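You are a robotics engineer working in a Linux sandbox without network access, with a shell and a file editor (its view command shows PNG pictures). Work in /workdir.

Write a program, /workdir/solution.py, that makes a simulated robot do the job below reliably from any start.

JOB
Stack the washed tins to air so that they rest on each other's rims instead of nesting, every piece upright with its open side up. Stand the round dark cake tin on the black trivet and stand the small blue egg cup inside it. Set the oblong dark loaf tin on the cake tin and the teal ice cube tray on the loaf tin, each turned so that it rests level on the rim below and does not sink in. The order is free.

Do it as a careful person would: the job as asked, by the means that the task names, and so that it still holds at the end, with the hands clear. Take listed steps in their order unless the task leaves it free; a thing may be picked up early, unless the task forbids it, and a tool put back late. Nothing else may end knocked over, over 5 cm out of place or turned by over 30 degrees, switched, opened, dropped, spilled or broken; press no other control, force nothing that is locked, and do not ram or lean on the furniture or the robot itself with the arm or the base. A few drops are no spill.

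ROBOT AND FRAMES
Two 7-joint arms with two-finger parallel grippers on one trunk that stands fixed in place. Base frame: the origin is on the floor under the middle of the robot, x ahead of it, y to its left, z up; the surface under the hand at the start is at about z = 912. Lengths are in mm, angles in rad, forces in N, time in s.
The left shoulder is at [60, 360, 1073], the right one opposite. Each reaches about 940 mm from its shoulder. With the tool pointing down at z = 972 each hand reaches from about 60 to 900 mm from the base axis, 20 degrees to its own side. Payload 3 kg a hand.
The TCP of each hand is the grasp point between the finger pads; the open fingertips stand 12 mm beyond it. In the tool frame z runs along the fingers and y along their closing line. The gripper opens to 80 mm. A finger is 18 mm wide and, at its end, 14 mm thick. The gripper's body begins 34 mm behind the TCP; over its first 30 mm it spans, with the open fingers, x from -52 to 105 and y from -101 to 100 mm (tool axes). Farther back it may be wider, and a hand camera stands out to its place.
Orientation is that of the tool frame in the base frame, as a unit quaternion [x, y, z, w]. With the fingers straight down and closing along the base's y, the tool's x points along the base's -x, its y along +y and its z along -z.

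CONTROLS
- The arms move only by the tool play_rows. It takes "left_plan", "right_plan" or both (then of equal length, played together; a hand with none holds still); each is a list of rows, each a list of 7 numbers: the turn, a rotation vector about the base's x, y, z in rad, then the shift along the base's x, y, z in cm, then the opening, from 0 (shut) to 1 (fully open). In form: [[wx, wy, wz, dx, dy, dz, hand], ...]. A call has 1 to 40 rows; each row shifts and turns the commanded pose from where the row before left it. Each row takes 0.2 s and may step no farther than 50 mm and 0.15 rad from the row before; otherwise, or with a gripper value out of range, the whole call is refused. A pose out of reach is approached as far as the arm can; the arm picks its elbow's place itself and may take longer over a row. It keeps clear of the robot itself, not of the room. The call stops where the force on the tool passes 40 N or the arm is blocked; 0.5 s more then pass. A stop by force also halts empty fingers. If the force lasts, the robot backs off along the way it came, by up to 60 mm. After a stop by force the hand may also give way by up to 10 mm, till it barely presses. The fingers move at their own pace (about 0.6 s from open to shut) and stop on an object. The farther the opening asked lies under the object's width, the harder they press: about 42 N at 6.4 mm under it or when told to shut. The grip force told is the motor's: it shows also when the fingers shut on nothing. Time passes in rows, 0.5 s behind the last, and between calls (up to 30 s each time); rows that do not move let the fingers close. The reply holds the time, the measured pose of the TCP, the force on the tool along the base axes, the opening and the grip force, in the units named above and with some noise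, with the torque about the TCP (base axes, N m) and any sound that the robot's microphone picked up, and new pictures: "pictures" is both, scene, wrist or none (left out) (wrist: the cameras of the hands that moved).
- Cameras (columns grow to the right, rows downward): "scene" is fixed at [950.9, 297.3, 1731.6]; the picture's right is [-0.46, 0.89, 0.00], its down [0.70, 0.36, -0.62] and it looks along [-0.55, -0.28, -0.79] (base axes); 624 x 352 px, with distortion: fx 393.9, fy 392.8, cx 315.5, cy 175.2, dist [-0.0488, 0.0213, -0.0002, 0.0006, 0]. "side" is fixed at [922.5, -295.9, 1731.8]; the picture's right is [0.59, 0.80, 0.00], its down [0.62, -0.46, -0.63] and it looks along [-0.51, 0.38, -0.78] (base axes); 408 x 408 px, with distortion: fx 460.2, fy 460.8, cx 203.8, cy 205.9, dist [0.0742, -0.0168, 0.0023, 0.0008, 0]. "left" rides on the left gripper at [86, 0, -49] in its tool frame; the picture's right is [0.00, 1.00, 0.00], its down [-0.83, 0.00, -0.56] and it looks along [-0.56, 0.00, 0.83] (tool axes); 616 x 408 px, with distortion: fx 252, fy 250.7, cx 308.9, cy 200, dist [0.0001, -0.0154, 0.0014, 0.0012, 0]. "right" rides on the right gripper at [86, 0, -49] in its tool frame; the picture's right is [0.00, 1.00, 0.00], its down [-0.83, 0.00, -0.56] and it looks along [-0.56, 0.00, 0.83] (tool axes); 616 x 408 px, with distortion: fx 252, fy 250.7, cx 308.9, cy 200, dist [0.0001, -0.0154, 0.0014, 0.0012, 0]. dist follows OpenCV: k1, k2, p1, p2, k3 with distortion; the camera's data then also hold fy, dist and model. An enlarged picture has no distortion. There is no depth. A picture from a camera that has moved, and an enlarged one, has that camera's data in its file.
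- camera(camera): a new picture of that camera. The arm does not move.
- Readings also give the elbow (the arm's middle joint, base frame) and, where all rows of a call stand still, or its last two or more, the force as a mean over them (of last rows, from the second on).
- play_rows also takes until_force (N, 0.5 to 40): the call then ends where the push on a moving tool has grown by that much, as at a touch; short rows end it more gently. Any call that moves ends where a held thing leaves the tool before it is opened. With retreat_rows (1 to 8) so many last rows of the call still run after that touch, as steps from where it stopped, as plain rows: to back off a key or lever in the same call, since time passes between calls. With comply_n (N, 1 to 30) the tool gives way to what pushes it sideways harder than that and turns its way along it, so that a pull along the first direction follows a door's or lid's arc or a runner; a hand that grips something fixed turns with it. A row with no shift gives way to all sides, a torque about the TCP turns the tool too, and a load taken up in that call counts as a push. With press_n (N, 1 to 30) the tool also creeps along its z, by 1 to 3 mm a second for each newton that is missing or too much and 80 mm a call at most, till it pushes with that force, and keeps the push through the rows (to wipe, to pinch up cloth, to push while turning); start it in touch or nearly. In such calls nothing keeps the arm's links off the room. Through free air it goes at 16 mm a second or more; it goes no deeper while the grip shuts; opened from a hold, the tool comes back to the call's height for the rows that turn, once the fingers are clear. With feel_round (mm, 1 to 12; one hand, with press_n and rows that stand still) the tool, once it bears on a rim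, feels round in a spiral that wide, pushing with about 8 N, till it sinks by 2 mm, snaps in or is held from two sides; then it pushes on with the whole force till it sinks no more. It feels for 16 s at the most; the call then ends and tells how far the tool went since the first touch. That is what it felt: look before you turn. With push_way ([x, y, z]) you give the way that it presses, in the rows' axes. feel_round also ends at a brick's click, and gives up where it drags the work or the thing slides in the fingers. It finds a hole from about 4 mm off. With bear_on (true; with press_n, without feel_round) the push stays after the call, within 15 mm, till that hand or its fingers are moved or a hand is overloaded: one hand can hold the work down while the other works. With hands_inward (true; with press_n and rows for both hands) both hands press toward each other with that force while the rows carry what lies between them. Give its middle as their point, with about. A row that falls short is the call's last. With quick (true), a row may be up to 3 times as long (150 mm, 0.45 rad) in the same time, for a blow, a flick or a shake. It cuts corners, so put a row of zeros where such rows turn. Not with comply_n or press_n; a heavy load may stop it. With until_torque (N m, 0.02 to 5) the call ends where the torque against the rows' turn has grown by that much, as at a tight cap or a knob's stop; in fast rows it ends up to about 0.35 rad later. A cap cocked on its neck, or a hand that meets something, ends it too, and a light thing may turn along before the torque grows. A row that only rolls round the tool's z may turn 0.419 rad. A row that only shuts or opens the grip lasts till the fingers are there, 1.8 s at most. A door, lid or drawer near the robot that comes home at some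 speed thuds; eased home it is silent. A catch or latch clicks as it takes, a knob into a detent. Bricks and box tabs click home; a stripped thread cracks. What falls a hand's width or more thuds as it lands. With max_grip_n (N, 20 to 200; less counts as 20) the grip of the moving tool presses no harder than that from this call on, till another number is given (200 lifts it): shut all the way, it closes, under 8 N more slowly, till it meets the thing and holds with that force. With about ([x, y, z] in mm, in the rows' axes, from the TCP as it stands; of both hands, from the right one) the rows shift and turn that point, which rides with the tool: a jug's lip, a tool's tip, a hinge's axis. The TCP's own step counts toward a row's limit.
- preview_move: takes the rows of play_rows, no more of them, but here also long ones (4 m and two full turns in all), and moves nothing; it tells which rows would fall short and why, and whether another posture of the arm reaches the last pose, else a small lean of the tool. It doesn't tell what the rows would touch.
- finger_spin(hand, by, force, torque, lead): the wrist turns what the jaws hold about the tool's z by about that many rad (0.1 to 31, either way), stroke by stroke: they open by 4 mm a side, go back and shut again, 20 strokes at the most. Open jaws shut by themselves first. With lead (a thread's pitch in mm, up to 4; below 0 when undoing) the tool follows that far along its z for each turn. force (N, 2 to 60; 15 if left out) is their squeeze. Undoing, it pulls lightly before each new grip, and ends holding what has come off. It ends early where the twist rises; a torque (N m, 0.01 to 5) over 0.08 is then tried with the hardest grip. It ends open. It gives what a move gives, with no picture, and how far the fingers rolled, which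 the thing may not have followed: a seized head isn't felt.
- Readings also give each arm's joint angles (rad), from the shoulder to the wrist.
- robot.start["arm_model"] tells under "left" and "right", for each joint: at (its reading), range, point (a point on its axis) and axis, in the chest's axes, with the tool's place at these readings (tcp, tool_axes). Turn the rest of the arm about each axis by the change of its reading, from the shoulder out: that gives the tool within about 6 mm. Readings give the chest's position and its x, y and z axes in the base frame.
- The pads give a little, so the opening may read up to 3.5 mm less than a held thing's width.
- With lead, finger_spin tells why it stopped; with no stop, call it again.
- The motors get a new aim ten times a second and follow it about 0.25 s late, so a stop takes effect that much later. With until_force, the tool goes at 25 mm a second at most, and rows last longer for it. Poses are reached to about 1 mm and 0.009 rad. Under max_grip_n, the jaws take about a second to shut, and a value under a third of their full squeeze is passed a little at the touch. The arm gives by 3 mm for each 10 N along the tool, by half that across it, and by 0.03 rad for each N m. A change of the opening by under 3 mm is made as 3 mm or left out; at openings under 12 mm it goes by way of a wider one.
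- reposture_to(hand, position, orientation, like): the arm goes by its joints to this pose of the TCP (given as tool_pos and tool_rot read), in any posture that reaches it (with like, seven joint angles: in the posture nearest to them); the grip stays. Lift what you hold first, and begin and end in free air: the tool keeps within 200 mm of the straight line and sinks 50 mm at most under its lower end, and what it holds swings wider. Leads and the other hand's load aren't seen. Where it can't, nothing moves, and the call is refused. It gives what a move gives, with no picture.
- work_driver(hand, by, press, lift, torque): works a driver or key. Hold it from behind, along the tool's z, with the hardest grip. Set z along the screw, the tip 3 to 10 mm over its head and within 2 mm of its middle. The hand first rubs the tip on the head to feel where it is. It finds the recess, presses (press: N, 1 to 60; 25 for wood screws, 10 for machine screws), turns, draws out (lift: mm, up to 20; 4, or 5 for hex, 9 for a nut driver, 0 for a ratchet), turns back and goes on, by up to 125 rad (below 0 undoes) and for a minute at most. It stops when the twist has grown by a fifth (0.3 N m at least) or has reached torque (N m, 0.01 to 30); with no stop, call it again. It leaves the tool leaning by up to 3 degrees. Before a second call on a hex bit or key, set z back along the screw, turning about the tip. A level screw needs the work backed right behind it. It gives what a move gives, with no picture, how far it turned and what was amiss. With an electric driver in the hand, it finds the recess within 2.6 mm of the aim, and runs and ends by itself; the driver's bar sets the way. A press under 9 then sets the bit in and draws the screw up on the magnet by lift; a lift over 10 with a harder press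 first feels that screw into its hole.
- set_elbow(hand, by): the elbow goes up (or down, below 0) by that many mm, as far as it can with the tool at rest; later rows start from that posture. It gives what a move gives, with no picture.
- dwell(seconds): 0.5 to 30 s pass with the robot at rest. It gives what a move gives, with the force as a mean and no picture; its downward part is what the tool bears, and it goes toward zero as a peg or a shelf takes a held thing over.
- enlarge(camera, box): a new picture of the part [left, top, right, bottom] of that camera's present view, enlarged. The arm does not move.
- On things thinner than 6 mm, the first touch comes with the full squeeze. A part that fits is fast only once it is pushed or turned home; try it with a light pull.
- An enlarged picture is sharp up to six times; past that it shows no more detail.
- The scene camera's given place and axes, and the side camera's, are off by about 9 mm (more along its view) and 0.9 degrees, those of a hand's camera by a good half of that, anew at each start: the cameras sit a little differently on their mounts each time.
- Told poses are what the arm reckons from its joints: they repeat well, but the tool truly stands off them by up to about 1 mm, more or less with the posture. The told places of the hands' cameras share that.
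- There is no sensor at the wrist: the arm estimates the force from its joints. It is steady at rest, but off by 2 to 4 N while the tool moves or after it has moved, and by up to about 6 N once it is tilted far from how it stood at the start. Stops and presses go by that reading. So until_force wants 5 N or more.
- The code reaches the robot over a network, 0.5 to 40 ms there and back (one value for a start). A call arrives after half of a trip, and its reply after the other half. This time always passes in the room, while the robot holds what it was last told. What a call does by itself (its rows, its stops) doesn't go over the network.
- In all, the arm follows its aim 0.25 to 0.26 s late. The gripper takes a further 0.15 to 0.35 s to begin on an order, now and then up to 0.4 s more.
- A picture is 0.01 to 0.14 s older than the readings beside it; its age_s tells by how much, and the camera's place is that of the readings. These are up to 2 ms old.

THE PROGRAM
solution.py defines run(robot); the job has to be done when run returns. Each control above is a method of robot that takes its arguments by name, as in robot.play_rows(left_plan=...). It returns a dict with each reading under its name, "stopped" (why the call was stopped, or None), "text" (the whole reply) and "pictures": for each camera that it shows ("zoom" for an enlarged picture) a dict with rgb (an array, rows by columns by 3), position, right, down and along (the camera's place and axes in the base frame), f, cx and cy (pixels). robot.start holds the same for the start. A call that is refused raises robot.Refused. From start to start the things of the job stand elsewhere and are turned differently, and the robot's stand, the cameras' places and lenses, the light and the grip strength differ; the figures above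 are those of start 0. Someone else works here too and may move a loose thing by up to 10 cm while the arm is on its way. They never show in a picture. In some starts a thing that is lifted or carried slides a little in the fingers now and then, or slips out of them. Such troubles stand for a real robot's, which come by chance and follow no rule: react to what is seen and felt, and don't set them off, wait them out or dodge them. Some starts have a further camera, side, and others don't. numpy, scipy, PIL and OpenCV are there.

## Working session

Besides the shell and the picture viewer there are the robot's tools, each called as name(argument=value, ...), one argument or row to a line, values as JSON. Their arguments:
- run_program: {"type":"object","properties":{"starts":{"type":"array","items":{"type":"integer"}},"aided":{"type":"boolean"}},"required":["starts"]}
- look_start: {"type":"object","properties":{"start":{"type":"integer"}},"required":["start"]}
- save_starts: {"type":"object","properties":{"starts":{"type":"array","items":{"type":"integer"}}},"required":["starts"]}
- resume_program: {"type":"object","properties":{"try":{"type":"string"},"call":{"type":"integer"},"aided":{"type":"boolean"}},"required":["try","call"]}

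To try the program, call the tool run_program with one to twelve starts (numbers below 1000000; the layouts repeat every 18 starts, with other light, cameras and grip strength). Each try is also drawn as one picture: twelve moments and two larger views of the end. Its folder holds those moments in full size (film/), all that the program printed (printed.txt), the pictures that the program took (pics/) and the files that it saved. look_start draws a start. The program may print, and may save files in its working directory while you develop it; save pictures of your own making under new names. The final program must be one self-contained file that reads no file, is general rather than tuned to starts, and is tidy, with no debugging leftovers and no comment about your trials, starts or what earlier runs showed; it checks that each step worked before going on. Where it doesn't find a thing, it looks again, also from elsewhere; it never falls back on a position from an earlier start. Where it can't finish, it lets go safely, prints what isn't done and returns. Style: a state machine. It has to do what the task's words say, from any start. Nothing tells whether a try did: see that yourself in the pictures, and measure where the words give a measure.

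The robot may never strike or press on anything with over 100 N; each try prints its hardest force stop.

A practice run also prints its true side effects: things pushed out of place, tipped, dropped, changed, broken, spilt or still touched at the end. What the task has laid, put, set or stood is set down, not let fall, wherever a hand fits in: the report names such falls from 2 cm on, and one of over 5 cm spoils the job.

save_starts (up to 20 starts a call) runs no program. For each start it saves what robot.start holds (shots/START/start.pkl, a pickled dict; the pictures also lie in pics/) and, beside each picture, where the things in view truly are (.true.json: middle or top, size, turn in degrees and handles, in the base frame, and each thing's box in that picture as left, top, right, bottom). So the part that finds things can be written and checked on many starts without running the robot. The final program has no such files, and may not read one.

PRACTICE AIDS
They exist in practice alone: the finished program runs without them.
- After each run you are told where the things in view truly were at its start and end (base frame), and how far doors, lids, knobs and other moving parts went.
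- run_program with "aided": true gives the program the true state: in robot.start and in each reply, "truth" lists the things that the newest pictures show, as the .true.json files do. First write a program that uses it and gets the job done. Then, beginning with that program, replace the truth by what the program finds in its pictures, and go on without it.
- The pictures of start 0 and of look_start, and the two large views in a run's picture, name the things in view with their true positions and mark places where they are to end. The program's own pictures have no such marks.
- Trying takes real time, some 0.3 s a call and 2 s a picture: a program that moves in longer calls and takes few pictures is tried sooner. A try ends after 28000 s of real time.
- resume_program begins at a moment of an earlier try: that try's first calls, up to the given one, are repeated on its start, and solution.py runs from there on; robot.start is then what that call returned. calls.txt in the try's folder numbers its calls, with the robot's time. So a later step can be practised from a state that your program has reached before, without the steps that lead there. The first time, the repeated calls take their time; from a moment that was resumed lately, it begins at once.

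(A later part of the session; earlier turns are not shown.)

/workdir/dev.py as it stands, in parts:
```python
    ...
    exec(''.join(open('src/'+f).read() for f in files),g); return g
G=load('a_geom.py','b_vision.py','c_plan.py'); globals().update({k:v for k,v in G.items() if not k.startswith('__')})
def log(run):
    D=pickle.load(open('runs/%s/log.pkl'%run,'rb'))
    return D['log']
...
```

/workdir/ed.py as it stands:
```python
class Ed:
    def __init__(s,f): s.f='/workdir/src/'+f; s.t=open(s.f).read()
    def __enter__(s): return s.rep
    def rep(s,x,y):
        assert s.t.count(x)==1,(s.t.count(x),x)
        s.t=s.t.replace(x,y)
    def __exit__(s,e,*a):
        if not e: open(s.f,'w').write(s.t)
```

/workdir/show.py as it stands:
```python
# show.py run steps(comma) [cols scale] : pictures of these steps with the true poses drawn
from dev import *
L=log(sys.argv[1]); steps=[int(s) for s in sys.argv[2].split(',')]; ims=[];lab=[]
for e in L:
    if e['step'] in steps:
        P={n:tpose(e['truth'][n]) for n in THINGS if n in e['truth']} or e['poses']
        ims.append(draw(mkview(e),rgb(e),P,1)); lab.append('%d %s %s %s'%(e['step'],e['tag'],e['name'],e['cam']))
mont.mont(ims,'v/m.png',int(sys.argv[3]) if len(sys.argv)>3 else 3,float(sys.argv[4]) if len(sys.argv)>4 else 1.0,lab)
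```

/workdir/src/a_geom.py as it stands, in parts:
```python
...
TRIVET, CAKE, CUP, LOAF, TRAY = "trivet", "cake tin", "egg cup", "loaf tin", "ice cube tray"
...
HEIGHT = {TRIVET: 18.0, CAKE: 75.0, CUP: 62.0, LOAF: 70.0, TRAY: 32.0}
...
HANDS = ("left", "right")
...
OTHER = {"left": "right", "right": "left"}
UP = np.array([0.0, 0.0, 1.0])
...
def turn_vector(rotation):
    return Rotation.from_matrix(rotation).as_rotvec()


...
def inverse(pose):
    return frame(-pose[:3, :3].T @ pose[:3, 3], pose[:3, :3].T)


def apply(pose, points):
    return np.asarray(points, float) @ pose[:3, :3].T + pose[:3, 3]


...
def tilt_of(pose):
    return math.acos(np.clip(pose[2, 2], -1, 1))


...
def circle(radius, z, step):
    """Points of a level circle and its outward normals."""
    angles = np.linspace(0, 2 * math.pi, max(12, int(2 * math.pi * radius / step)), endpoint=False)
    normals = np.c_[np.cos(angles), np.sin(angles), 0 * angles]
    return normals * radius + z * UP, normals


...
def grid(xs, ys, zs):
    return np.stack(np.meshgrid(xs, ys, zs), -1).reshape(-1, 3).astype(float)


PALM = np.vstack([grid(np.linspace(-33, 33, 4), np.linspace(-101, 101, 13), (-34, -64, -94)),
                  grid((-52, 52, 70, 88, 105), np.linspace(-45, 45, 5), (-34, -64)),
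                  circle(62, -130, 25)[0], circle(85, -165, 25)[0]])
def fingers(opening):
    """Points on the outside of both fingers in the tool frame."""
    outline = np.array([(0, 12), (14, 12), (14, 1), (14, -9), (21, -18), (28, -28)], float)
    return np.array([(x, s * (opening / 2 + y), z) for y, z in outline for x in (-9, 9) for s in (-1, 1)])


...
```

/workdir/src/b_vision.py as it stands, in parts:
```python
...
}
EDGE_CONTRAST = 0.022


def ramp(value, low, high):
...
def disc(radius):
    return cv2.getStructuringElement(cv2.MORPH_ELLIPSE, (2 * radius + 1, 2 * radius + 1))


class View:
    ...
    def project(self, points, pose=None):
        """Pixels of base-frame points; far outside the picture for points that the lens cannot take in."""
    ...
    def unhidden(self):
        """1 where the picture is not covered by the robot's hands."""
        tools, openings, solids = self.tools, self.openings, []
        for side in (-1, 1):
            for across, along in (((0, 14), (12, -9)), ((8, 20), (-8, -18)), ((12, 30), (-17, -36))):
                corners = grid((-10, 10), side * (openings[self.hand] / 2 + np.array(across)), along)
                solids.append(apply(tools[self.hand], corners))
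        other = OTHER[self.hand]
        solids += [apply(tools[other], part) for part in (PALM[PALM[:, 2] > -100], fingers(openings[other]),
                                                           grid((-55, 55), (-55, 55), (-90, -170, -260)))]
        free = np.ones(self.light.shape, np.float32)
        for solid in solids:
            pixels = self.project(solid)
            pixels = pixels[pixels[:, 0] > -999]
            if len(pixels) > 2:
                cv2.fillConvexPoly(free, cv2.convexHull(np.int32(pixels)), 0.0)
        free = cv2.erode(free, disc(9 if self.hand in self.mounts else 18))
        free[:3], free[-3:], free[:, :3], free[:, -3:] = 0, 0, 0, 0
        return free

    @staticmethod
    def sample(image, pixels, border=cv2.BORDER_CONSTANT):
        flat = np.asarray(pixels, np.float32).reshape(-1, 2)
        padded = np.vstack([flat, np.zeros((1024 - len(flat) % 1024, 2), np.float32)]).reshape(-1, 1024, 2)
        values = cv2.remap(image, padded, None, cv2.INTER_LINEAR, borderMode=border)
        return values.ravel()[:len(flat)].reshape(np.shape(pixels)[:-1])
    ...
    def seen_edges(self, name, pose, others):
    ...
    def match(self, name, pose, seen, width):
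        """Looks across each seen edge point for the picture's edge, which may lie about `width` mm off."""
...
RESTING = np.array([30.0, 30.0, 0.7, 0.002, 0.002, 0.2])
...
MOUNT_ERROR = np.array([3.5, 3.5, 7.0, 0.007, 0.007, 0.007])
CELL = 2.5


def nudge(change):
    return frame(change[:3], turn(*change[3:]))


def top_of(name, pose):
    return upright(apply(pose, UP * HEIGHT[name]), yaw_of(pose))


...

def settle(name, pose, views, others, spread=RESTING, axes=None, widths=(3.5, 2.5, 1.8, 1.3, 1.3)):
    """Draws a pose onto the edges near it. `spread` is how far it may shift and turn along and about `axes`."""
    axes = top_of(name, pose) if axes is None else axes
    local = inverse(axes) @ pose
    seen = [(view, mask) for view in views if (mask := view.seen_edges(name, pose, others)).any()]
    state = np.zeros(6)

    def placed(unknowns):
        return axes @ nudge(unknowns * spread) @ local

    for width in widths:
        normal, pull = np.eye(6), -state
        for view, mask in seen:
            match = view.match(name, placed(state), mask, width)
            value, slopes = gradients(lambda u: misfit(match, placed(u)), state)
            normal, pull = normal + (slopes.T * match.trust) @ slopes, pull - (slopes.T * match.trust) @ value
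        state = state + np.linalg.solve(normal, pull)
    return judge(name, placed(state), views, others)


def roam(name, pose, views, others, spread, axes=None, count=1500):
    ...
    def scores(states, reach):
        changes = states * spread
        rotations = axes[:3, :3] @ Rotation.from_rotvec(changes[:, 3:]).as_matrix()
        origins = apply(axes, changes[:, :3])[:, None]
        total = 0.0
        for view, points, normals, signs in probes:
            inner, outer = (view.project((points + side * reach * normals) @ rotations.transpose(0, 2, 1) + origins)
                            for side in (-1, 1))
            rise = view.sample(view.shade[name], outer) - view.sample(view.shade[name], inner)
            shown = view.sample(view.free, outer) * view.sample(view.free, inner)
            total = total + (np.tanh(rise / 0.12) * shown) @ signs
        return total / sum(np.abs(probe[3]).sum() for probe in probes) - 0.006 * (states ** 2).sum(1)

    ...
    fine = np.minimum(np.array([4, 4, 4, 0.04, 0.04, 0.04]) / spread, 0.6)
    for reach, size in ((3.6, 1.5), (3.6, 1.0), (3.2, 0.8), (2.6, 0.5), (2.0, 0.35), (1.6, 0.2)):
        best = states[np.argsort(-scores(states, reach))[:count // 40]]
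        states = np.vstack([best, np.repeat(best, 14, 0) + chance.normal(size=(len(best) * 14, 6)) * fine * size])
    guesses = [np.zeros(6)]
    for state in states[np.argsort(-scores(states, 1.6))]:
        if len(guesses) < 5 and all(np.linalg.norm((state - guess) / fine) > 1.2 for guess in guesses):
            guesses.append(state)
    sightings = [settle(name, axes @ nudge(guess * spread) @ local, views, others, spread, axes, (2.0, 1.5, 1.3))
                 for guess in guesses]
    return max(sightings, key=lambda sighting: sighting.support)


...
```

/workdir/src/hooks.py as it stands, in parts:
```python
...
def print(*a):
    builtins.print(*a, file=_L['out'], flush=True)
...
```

View /workdir/v/m.png

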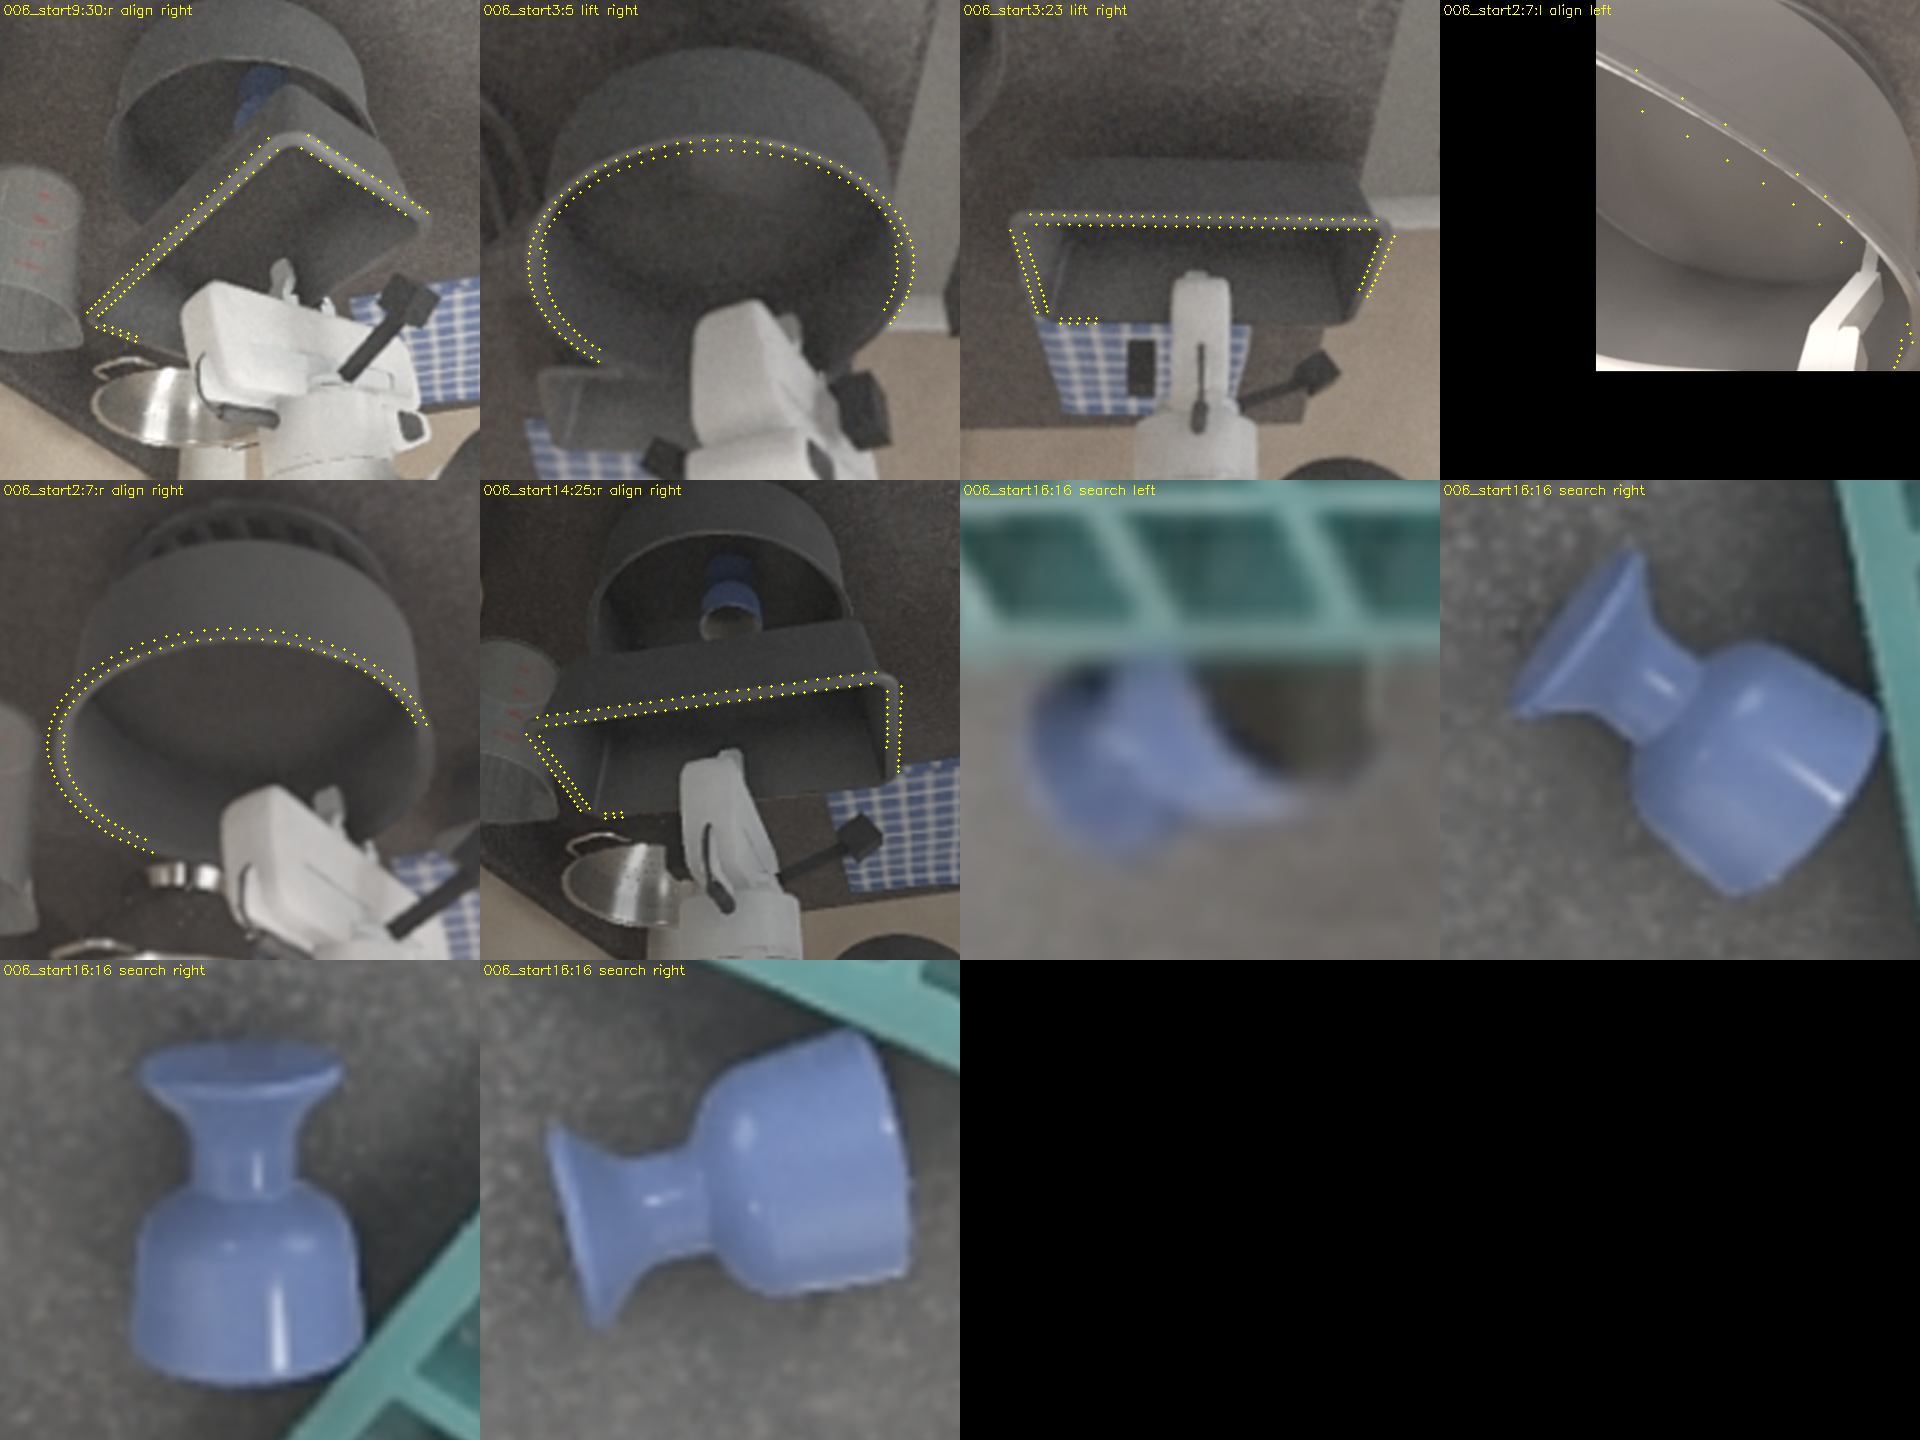

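```bash
cd /workdir && python3 - <<'E'
from ed import Ed
with Ed('b_vision.py') as rep:
    rep('''def settle(name, pose, views, others, spread=RESTING, axes=None, widths=(3.5, 2.5, 1.8, 1.3, 1.3)):
    """Draws a pose onto the edges near it. `spread` is how far it may shift and turn along and about `axes`."""
    axes = top_of(name, pose) if axes is None else axes
    local = inverse(axes) @ pose
    seen = [(view, mask) for view in views if (mask := view.seen_edges(name, pose, others)).any()]
    state = np.zeros(6)

    def placed(unknowns):
        return axes @ nudge(unknowns * spread) @ local

    for width in widths:
''','''def settle(name, pose, views, others, spread=RESTING, axes=None, guess=None):
    """Draws a pose onto the edges near it. `spread` is how far it may shift and turn along and about `axes`;
    `guess` is a first guess of that change, in units of the spread."""
    axes = top_of(name, pose) if axes is None else axes
    local = inverse(axes) @ pose

    def placed(unknowns):
        return axes @ nudge(unknowns * spread) @ local

    state = np.zeros(6) if guess is None else guess
    seen = [(view, mask) for view in views if (mask := view.seen_edges(name, placed(state), others)).any()]
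    for width in (3.5, 2.5, 1.8, 1.3, 1.3) if guess is None else (2.0, 1.5, 1.3):
''')
    rep('''            normal, pull = normal + (slopes.T * match.trust) @ slopes, pull - (slopes.T * match.trust) @ value
''','''            weighted = slopes.T * match.trust * EDGE_WEIGHT
            normal, pull = normal + weighted @ slopes, pull - weighted @ value
''')
    rep("EDGE_CONTRAST = 0.022\n","EDGE_CONTRAST = 0.022\nEDGE_WEIGHT = 0.5\n")
    rep('''    sightings = [settle(name, axes @ nudge(guess * spread) @ local, views, others, spread, axes, (2.0, 1.5, 1.3))
                 for guess in guesses]
    return max(sightings, key=lambda sighting: sighting.support)
''','''
    def merit(sighting):
        change = inverse(axes) @ sighting.pose @ inverse(local)
        return sighting.support - PRIOR * ((np.r_[change[:3, 3], turn_vector(change[:3, :3])] / spread) ** 2).sum()

    return max((settle(name, pose, views, others, spread, axes, guess) for guess in guesses), key=merit)
''')
    rep("- 0.006 * (states ** 2).sum(1)","- PRIOR * (states ** 2).sum(1)")
    rep("CELL = 2.5\n","PRIOR = 0.006\nCELL = 2.5\n")
    rep('''        tools, openings, solids = self.tools, self.openings, []
        for side in (-1, 1):
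            for across, along in (((0, 14), (12, -9)), ((8, 20), (-8, -18)), ((12, 30), (-17, -36))):
                corners = grid((-10, 10), side * (openings[self.hand] / 2 + np.array(across)), along)
                solids.append(apply(tools[self.hand], corners))
        other = OTHER[self.hand]
        solids += [apply(tools[other], part) for part in (PALM[PALM[:, 2] > -100], fingers(openings[other]),
                                                           grid((-55, 55), (-55, 55), (-90, -170, -260)))]
        free = np.ones(self.light.shape, np.float32)
        for solid in solids:
            pixels = self.project(solid)
            pixels = pixels[pixels[:, 0] > -999]
            if len(pixels) > 2:
                cv2.fillConvexPoly(free, cv2.convexHull(np.int32(pixels)), 0.0)
        free = cv2.erode(free, disc(9 if self.hand in self.mounts else 18))
''','''        free = np.ones(self.light.shape, np.float32)
        for hand in HANDS:
            solids = [grid((-10, 10), side * (self.openings[hand] / 2 + np.array(across)), along) for side in (-1, 1)
                      for across, along in (((0, 14), (12, -9)), ((8, 20), (-8, -18)), ((12, 30), (-17, -36)))]
            if hand != self.hand:
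                solids += [grid((-28, 28), (-101, 101), (-36, -95)), grid((65, 108), (-22, 22), (-30, -75)),
                           np.vstack([circle(48, z, 25)[0] for z in (-90, -280)])]
            mask = np.ones_like(free)
            for solid in solids:
                pixels = self.project(apply(self.tools[hand], solid))
                pixels = pixels[pixels[:, 0] > -999]
                if len(pixels) > 2:
                    cv2.fillConvexPoly(mask, cv2.convexHull(np.int32(pixels)), 0.0)
            free *= cv2.erode(mask, disc((9 if hand == self.hand else 3) * (1 if self.mounts else 2)))
''')
E
cat > tin.py <<'E'
# in-hand cases from logs
from dev import *
def cases(prefixes):
    for f in sorted(sum([glob.glob('runs/%s*/log.pkl'%p) for p in prefixes],[])):
        run=f[5:-8]; L=log(run); steps={}
        for e in L: steps.setdefault(e['step'],[]).append(e)
        nominal=None
        for k,E in steps.items():
            e=E[0]; n=e['name']
            if e['tag']=='grasp': nominal=inverse(e['tools'][e['hand']])@e['poses'][n]
            if e['tag'] in('lift','align','set_down'): yield run,k,n,e['hand'],nominal,E
if __name__=='__main__':
    for n0 in (CAKE,LOAF,TRAY,CUP):
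        print(n0); out=[]
        for run,k,n,h,nom,E in cases(sys.argv[1:]):
            e=E[-1]; t=e['truth'][n]
            if n!=n0 or e['tag']=='set_down': continue
            d=apply(inverse(e['tools'][h]),t['centre'])-apply(nom,UP*HEIGHT[n]/2)
            exp=e['tools'][h]@nom
            out.append('%s%s %s t%d/%d'%(run[9:],e['tag'][0],np.int32(np.rint(d)).tolist(),t['tilt'],math.degrees(tilt_of(exp))))
        print('  '.join(out))
E
python3 tin.py 006; python3 show.py 006_start9 7,28,30 3 1
```

```text
cake tin
1l [6, -1, 2] t1/0  1a [7, -1, 2] t1/0  10l [-6, 0, 0] t1/0  10a [-6, 0, 0] t1/0  14l [3, 0, 1] t1/0  14a [3, 0, 0] t1/1  15l [8, 0, 2] t1/0  15a [7, 0, 2] t1/1  16l [-1, -3, 25] t8/0  16a [-1, -3, 26] t2/5  2l [-3, 0, 1] t1/0  2a [-3, -1, 1] t1/1  3l [4, 1, 0] t1/0  3a [7, 0, 2] t2/2  4l [1, -2, 1] t1/0  4a [2, -1, 1] t1/0  5l [7, -1, -1] t1/1  5a [8, -2, 0] t1/1  6l [-8, 0, 2] t1/0  6a [-7, 0, 1] t0/0  8l [5, 0, -1] t1/0  8a [5, 0, -1] t0/0  9l [8, -2, 21] t5/0  9a [8, -1, 20] t2/5
loaf tin
1l [1, -1, 1] t1/0  1a [1, 0, 1] t1/1  10l [0, -1, 1] t1/0  10a [1, -1, 1] t2/2  14l [0, -2, 0] t1/0  14a [1, -1, 0] t1/1  14l [0, 1, 0] t1/0  14a [-1, 1, 0] t0/0  15l [1, 1, 0] t1/0  15a [1, 2, 0] t0/0  2l [7, 1, 1] t0/0  2a [7, 0, 1] t1/1  3l [1, -2, 1] t1/0  3a [1, -1, 1] t7/7  3l [0, -1, -1] t0/0  3a [0, -1, 0] t1/1  4l [0, -2, 1] t1/0  4a [0, -1, 1] t1/1  5l [0, -1, 1] t0/0  5a [1, -2, 1] t1/0  6l [-1, -2, 0] t1/0  6a [-1, -2, -1] t1/1  8l [1, 1, -1] t0/0  8a [2, 1, -1] t0/0  9l [0, -2, 0] t1/0  9a [-1, -1, 0] t2/2  9a [0, -2, 0] t0/0  9a [0, -2, 0] t2/2  9a [1, -2, 0] t2/2  9a [1, -2, 0] t1/1  9l [-1, -8, 28] t14/0  9a [0, 1, 13] t8/8
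ice cube tray
1l [1, 1, 0] t0/0  1a [2, 1, 0] t1/0  10l [0, 1, 0] t0/0  10a [1, 0, 0] t1/1  14l [-2, -2, -1] t0/0  14a [-2, -1, -1] t0/0  15l [0, 1, 1] t0/0  15a [0, 1, 0] t0/0  2l [-1, 0, 0] t0/0  2a [0, -1, 0] t1/0  3l [0, 0, -2] t0/0  3a [1, 0, -2] t0/0  4l [0, -1, 0] t0/0  4a [-1, -1, 0] t0/0  5l [0, -1, 0] t0/0  5a [-1, -1, 0] t0/0  6l [0, 1, 0] t0/0  6a [1, 1, -1] t0/0  8l [-1, 1, -1] t0/0  8l [1, 1, -2] t0/0  8a [1, 2, -1] t0/0  9l [-1, 0, -1] t0/0  9a [-1, 1, 0] t1/0
egg cup
1l [0, 1, 0] t0/0  1a [0, 1, 0] t1/0  10l [-1, 0, 0] t0/0  10a [-1, 0, 0] t1/1  14l [-2, 0, 0] t0/0  14a [-2, 0, 0] t1/1  15l [-1, 0, 0] t0/0  15a [0, 0, 0] t1/0  16l [0, 0, 1] t0/0  2l [0, -2, 0] t0/0  2a [0, -2, 0] t1/1  3l [0, 0, -1] t0/0  3a [0, 0, -1] t2/1  4l [0, 0, 0] t1/0  4a [1, 0, 0] t1/1  5l [0, 0, 0] t0/0  5a [0, 0, 0] t0/0  6l [-1, 0, 1] t0/0  6a [0, 0, 0] t0/0  8l [0, 0, 0] t0/0  8a [1, 0, -1] t1/0  9l [1, 0, 0] t0/0  9a [1, 1, 0] t1/0
```

View /workdir/v/m.png

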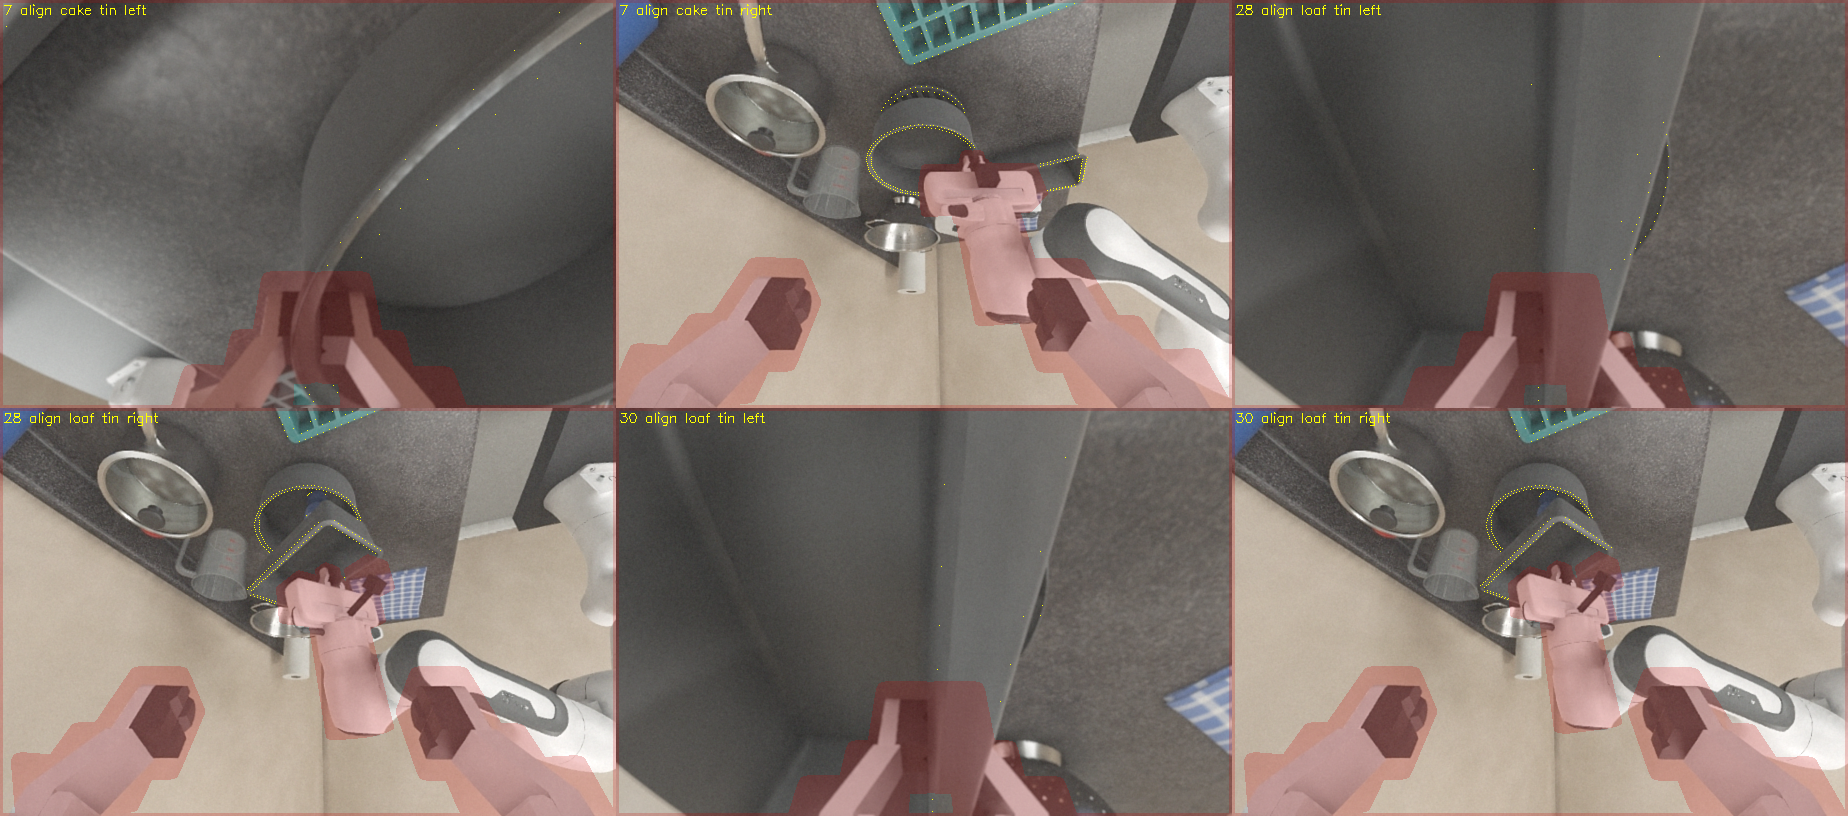

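```bash
cd /workdir && ls && wc -l src/*.py && cat src/a_geom.py
```

```text
build.sh
cal.pkl
crop.py
dev.py
digest.py
dump.py
ed.py
meas.py
mont.py
pics
runs
shots
show.py
solution.py
src
src_v1
start0
t3.py
t4.py
t5.py
t6.py
t6b.py
t7.py
tin.py
tplan.py
truecal.pkl
truecal.py
tsurvey.py
v
  238 src/a_geom.py
  418 src/b_vision.py
  175 src/c_plan.py
   63 src/d_arms.py
   33 src/e1.py
   72 src/e2.py
   66 src/e3.py
  321 src/e_job.py
   58 src/explib.py
   71 src/hooks.py
    6 src/quiet.py
 1521 total
"""Stack washed tins to air: cake tin on the trivet, egg cup inside, loaf tin and ice cube tray crosswise on top.

Poses are 4 x 4 matrices in the base frame (mm). A thing's frame has its origin in the middle of its foot,
x along its length and z up.
"""
import math
from collections import Counter, namedtuple
from enum import Enum

import cv2
import numpy as np
from scipy import fft, ndimage
from scipy.spatial.transform import Rotation

TRIVET, CAKE, CUP, LOAF, TRAY = "trivet", "cake tin", "egg cup", "loaf tin", "ice cube tray"
THINGS = (TRIVET, CAKE, CUP, LOAF, TRAY)
BELOW = {CAKE: TRIVET, CUP: CAKE, LOAF: CAKE, TRAY: LOAF}
HEIGHT = {TRIVET: 18.0, CAKE: 75.0, CUP: 62.0, LOAF: 70.0, TRAY: 32.0}
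SPAN = {TRIVET: 92.0, CAKE: 113.0, CUP: 41.0, LOAF: 144.0, TRAY: 145.0}
TIN_FLOOR = 4.0
TRAY_PITCH = 35.8
TABLE = 912.0
WITHIN_REACH = (260.0, 920.0, -660.0, 660.0)
HANDS = ("left", "right")
SIDE = {"left": 1.0, "right": -1.0}
OTHER = {"left": "right", "right": "left"}
UP = np.array([0.0, 0.0, 1.0])


# ---------------------------------------------------------------- poses

def frame(position=(0, 0, 0), rotation=None):
    pose = np.eye(4)
    pose[:3, 3] = position
    if rotation is not None:
        pose[:3, :3] = rotation
    return pose


def turn(x=0.0, y=0.0, z=0.0):
    return cv2.Rodrigues(np.array([x, y, z], float))[0]


def turn_vector(rotation):
    return Rotation.from_matrix(rotation).as_rotvec()


def upright(position, yaw=0.0):
    return frame(position, turn(z=yaw))


def pointing_down(yaw=0.0, pitch=0.0, roll=0.0):
    """Tool axes. At yaw 0 the camera is on the robot's side; a positive pitch lowers the camera's side."""
    return turn(z=yaw) @ np.diag([-1.0, 1.0, -1.0]) @ turn(y=-pitch) @ turn(x=roll)


def shifted(pose, shift):
    return frame(pose[:3, 3] + shift, pose[:3, :3])


def inverse(pose):
    return frame(-pose[:3, :3].T @ pose[:3, 3], pose[:3, :3].T)


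def apply(pose, points):
    return np.asarray(points, float) @ pose[:3, :3].T + pose[:3, 3]


def wrap(angle, period=2 * math.pi):
    return (angle + period / 2) % period - period / 2


def yaw_of(pose):
    return math.atan2(pose[1, 0], pose[0, 0])


def tilt_of(pose):
    return math.acos(np.clip(pose[2, 2], -1, 1))


def apart(a, b):
    """Level distance between two poses."""
    return float(np.linalg.norm(a[:2, 3] - b[:2, 3]))


def same_pose(a, b, shift, angle):
    swing = turn_vector(a[:3, :3] @ b[:3, :3].T)
    return np.linalg.norm(a[:3, 3] - b[:3, 3]) < shift and np.linalg.norm(swing) < angle


def turned_like(name, pose, model):
    """Of the poses that the thing's symmetry makes equal to `pose`, the one turned most like `model`."""
    angle = turn_vector(pose[:3, :3].T @ model[:3, :3])[2]
    return pose @ frame(rotation=turn(z=angle if name in (CAKE, CUP) else angle - wrap(angle, math.pi)))


def around(pose, reach):
    """A square of the table as (x from, x to, y from, y to)."""
    x, y = pose[:2, 3]
    return x - reach, x + reach, y - reach, y + reach


# ---------------------------------------------------------------- shapes

def circle(radius, z, step):
    """Points of a level circle and its outward normals."""
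    angles = np.linspace(0, 2 * math.pi, max(12, int(2 * math.pi * radius / step)), endpoint=False)
    normals = np.c_[np.cos(angles), np.sin(angles), 0 * angles]
    return normals * radius + z * UP, normals


def segment(start, end, normal, step):
    start, end = np.array(start, float), np.array(end, float)
    count = max(1, round(np.linalg.norm(end - start) / step))
    along = (np.arange(count)[:, None] + 0.5) / count
    return start + along * (end - start), np.tile(np.array(normal, float), (count, 1))


def oblong(half_x, half_y, corner, z, step, middle=(0, 0)):
    """Points of the straight sides of a level rounded rectangle and their outward normals."""
    a, b = half_x - corner, half_y - corner
    sides = [segment((-a, s * half_y, z), (a, s * half_y, z), (0, s, 0), step) for s in (-1, 1)]
    sides += [segment((s * half_x, -b, z), (s * half_x, b, z), (s, 0, 0), step) for s in (-1, 1)]
    return np.vstack([p for p, _ in sides]) + (*middle, 0), np.vstack([n for _, n in sides])


SKIN = {name: np.vstack([points for points, _ in rings]) for name, rings in {
    CAKE: [circle(102, 0, 20), circle(60, 0, 30), circle(102, 37, 20), circle(106, 74, 20)],
    CUP: [circle(21, 0, 10), circle(23, 32, 10), circle(25, 62, 10)],
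    LOAF: [oblong(105, 47, 0, 0, 15), oblong(60, 20, 0, 0, 30), oblong(111, 52, 0, 35, 15),
           oblong(125, 65, 0, 68, 15)],
    TRAY: [oblong(123, 42, 0, 0, 15), oblong(80, 15, 0, 0, 30), oblong(135, 53, 0, 31, 15)],
}.items()}


def distance_to(name, pose, points):
    """Rough distance from points to the body of a thing; below zero inside it."""
    x, y, z = apply(inverse(pose), points).T
    top = HEIGHT[name]
    if name in (LOAF, TRAY):
        rise = np.clip(z / top, 0, 1)
        half_x, half_y = (105 + 13 * rise, 47 + 10 * rise) if name == LOAF else (123 + 12 * rise, 42 + 11 * rise)
        dx, dy = np.abs(x) - half_x, np.abs(y) - half_y
        out = np.hypot(np.maximum(dx, 0), np.maximum(dy, 0)) + np.minimum(np.maximum(dx, dy), 0)
    else:
        out = np.hypot(x, y) - {TRIVET: 90.0, CAKE: 99.0, CUP: 25.0}[name]

    def slab(side, low, high):
        over = np.maximum(z - high, low - z)
        return np.hypot(np.maximum(side, 0), np.maximum(over, 0)) + np.minimum(np.maximum(side, over), 0)

    if name not in (CAKE, LOAF):
        return slab(out, 0, top)
    lip = 6.0 if name == CAKE else 8.0
    return np.minimum.reduce([slab(np.abs(out + 1.5) - 1.5, 0, top), slab(out, 0, TIN_FLOOR),
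                              slab(np.abs(out - lip / 2) - lip / 2, top - 4, top)])


def grid(xs, ys, zs):
    return np.stack(np.meshgrid(xs, ys, zs), -1).reshape(-1, 3).astype(float)


PALM = np.vstack([grid(np.linspace(-33, 33, 4), np.linspace(-101, 101, 13), (-34, -64, -94)),
                  grid((-52, 52, 70, 88, 105), np.linspace(-45, 45, 5), (-34, -64)),
                  circle(62, -130, 25)[0], circle(85, -165, 25)[0]])


def fingers(opening):
    """Points on the outside of both fingers in the tool frame."""
    outline = np.array([(0, 12), (14, 12), (14, 1), (14, -9), (21, -18), (28, -28)], float)
    return np.array([(x, s * (opening / 2 + y), z) for y, z in outline for x in (-9, 9) for s in (-1, 1)])


# ---------------------------------------------------------------- reach

MAX_STRETCH = 703.0
CAMERA = np.array([86.0, 0.0, -49.0])


def shoulder(hand):
    return np.array([60.0, 360.0 * SIDE[hand], 1073.0])


def stretch(hand, tool):
    """Distance from the shoulder to the wrist for this tool pose."""
    way = tool[:3, 3] - 207.0 * tool[:3, 2] - shoulder(hand)
    along = way @ tool[:3, 2]
    return math.hypot(np.linalg.norm(way - along * tool[:3, 2]) - 88.0, along)


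def bearing(hand, tool):
    way = tool[:3, 3] - 207.0 * tool[:3, 2] - shoulder(hand)
    return math.atan2(way[1], way[0])


def twist(hand, tool):
    """How far the last joint is turned from the middle of its range."""
    yaw = math.atan2(-tool[1, 0] - tool[0, 1], tool[1, 1] - tool[0, 0])
    return wrap(yaw - bearing(hand, tool) + SIDE[hand] * math.pi / 4)


def strain(hand, tool):
    """Cost of a tool pose for the arm; infinite out of reach."""
    length, angle = stretch(hand, tool), abs(twist(hand, tool))
    if length > MAX_STRETCH or length < 250 or angle > 2.6:
        return math.inf
    across = -SIDE[hand] * tool[1, 3]
    excesses = (length - 660) / 30, (320 - length) / 70, (angle - 1.5) / 0.8, (across - 60) / 130
    return sum(max(0.0, excess) ** 2 for excess in excesses)


def drawn_in(hand, tool):
    """The tool pose, drawn level toward the shoulder as far as the arm's length demands."""
    way = (shoulder(hand) - tool[:3, 3]) * (1, 1, 0)
    poses = [shifted(tool, way * part) for part in np.arange(0, 0.5, 0.01)]
    return next((pose for pose in poses if stretch(hand, pose) < MAX_STRETCH - 12), tool)


def vantage(point, away, rise):
    """The tool pose whose camera looks at a point from `away` (x, y) and `rise` off, past the fingers."""
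    rotation = pointing_down(math.atan2(-away[1], -away[0]), math.atan2(math.hypot(*away), rise) - 0.42)
    return frame(point + (*away, rise) - rotation @ CAMERA, rotation)


def glide(hand, start, end, about=(0, 0, 0), step=40.0, swing=0.13):
    """Tool poses from start (left out) to end. The tool point `about` goes straight,
    and the tool turns the way round that the last joint allows."""
    yaw = twist(hand, end) + bearing(hand, end) - twist(hand, start) - bearing(hand, start)
    rest = turn_vector(start[:3, :3].T @ turn(z=-yaw) @ end[:3, :3])
    first, last = apply(start, about), apply(end, about)
    angle = abs(yaw) + np.linalg.norm(rest)
    length = np.linalg.norm(last - first) + angle * np.linalg.norm(about)
    count = max(1, math.ceil(max(length / step, angle / swing)))
    poses = []
    for part in np.arange(1, count + 1) / count:
        rotation = turn(z=part * yaw) @ start[:3, :3] @ turn(*part * rest)
        poses.append(frame(first + part * (last - first) - rotation @ about, rotation))
    return poses
```

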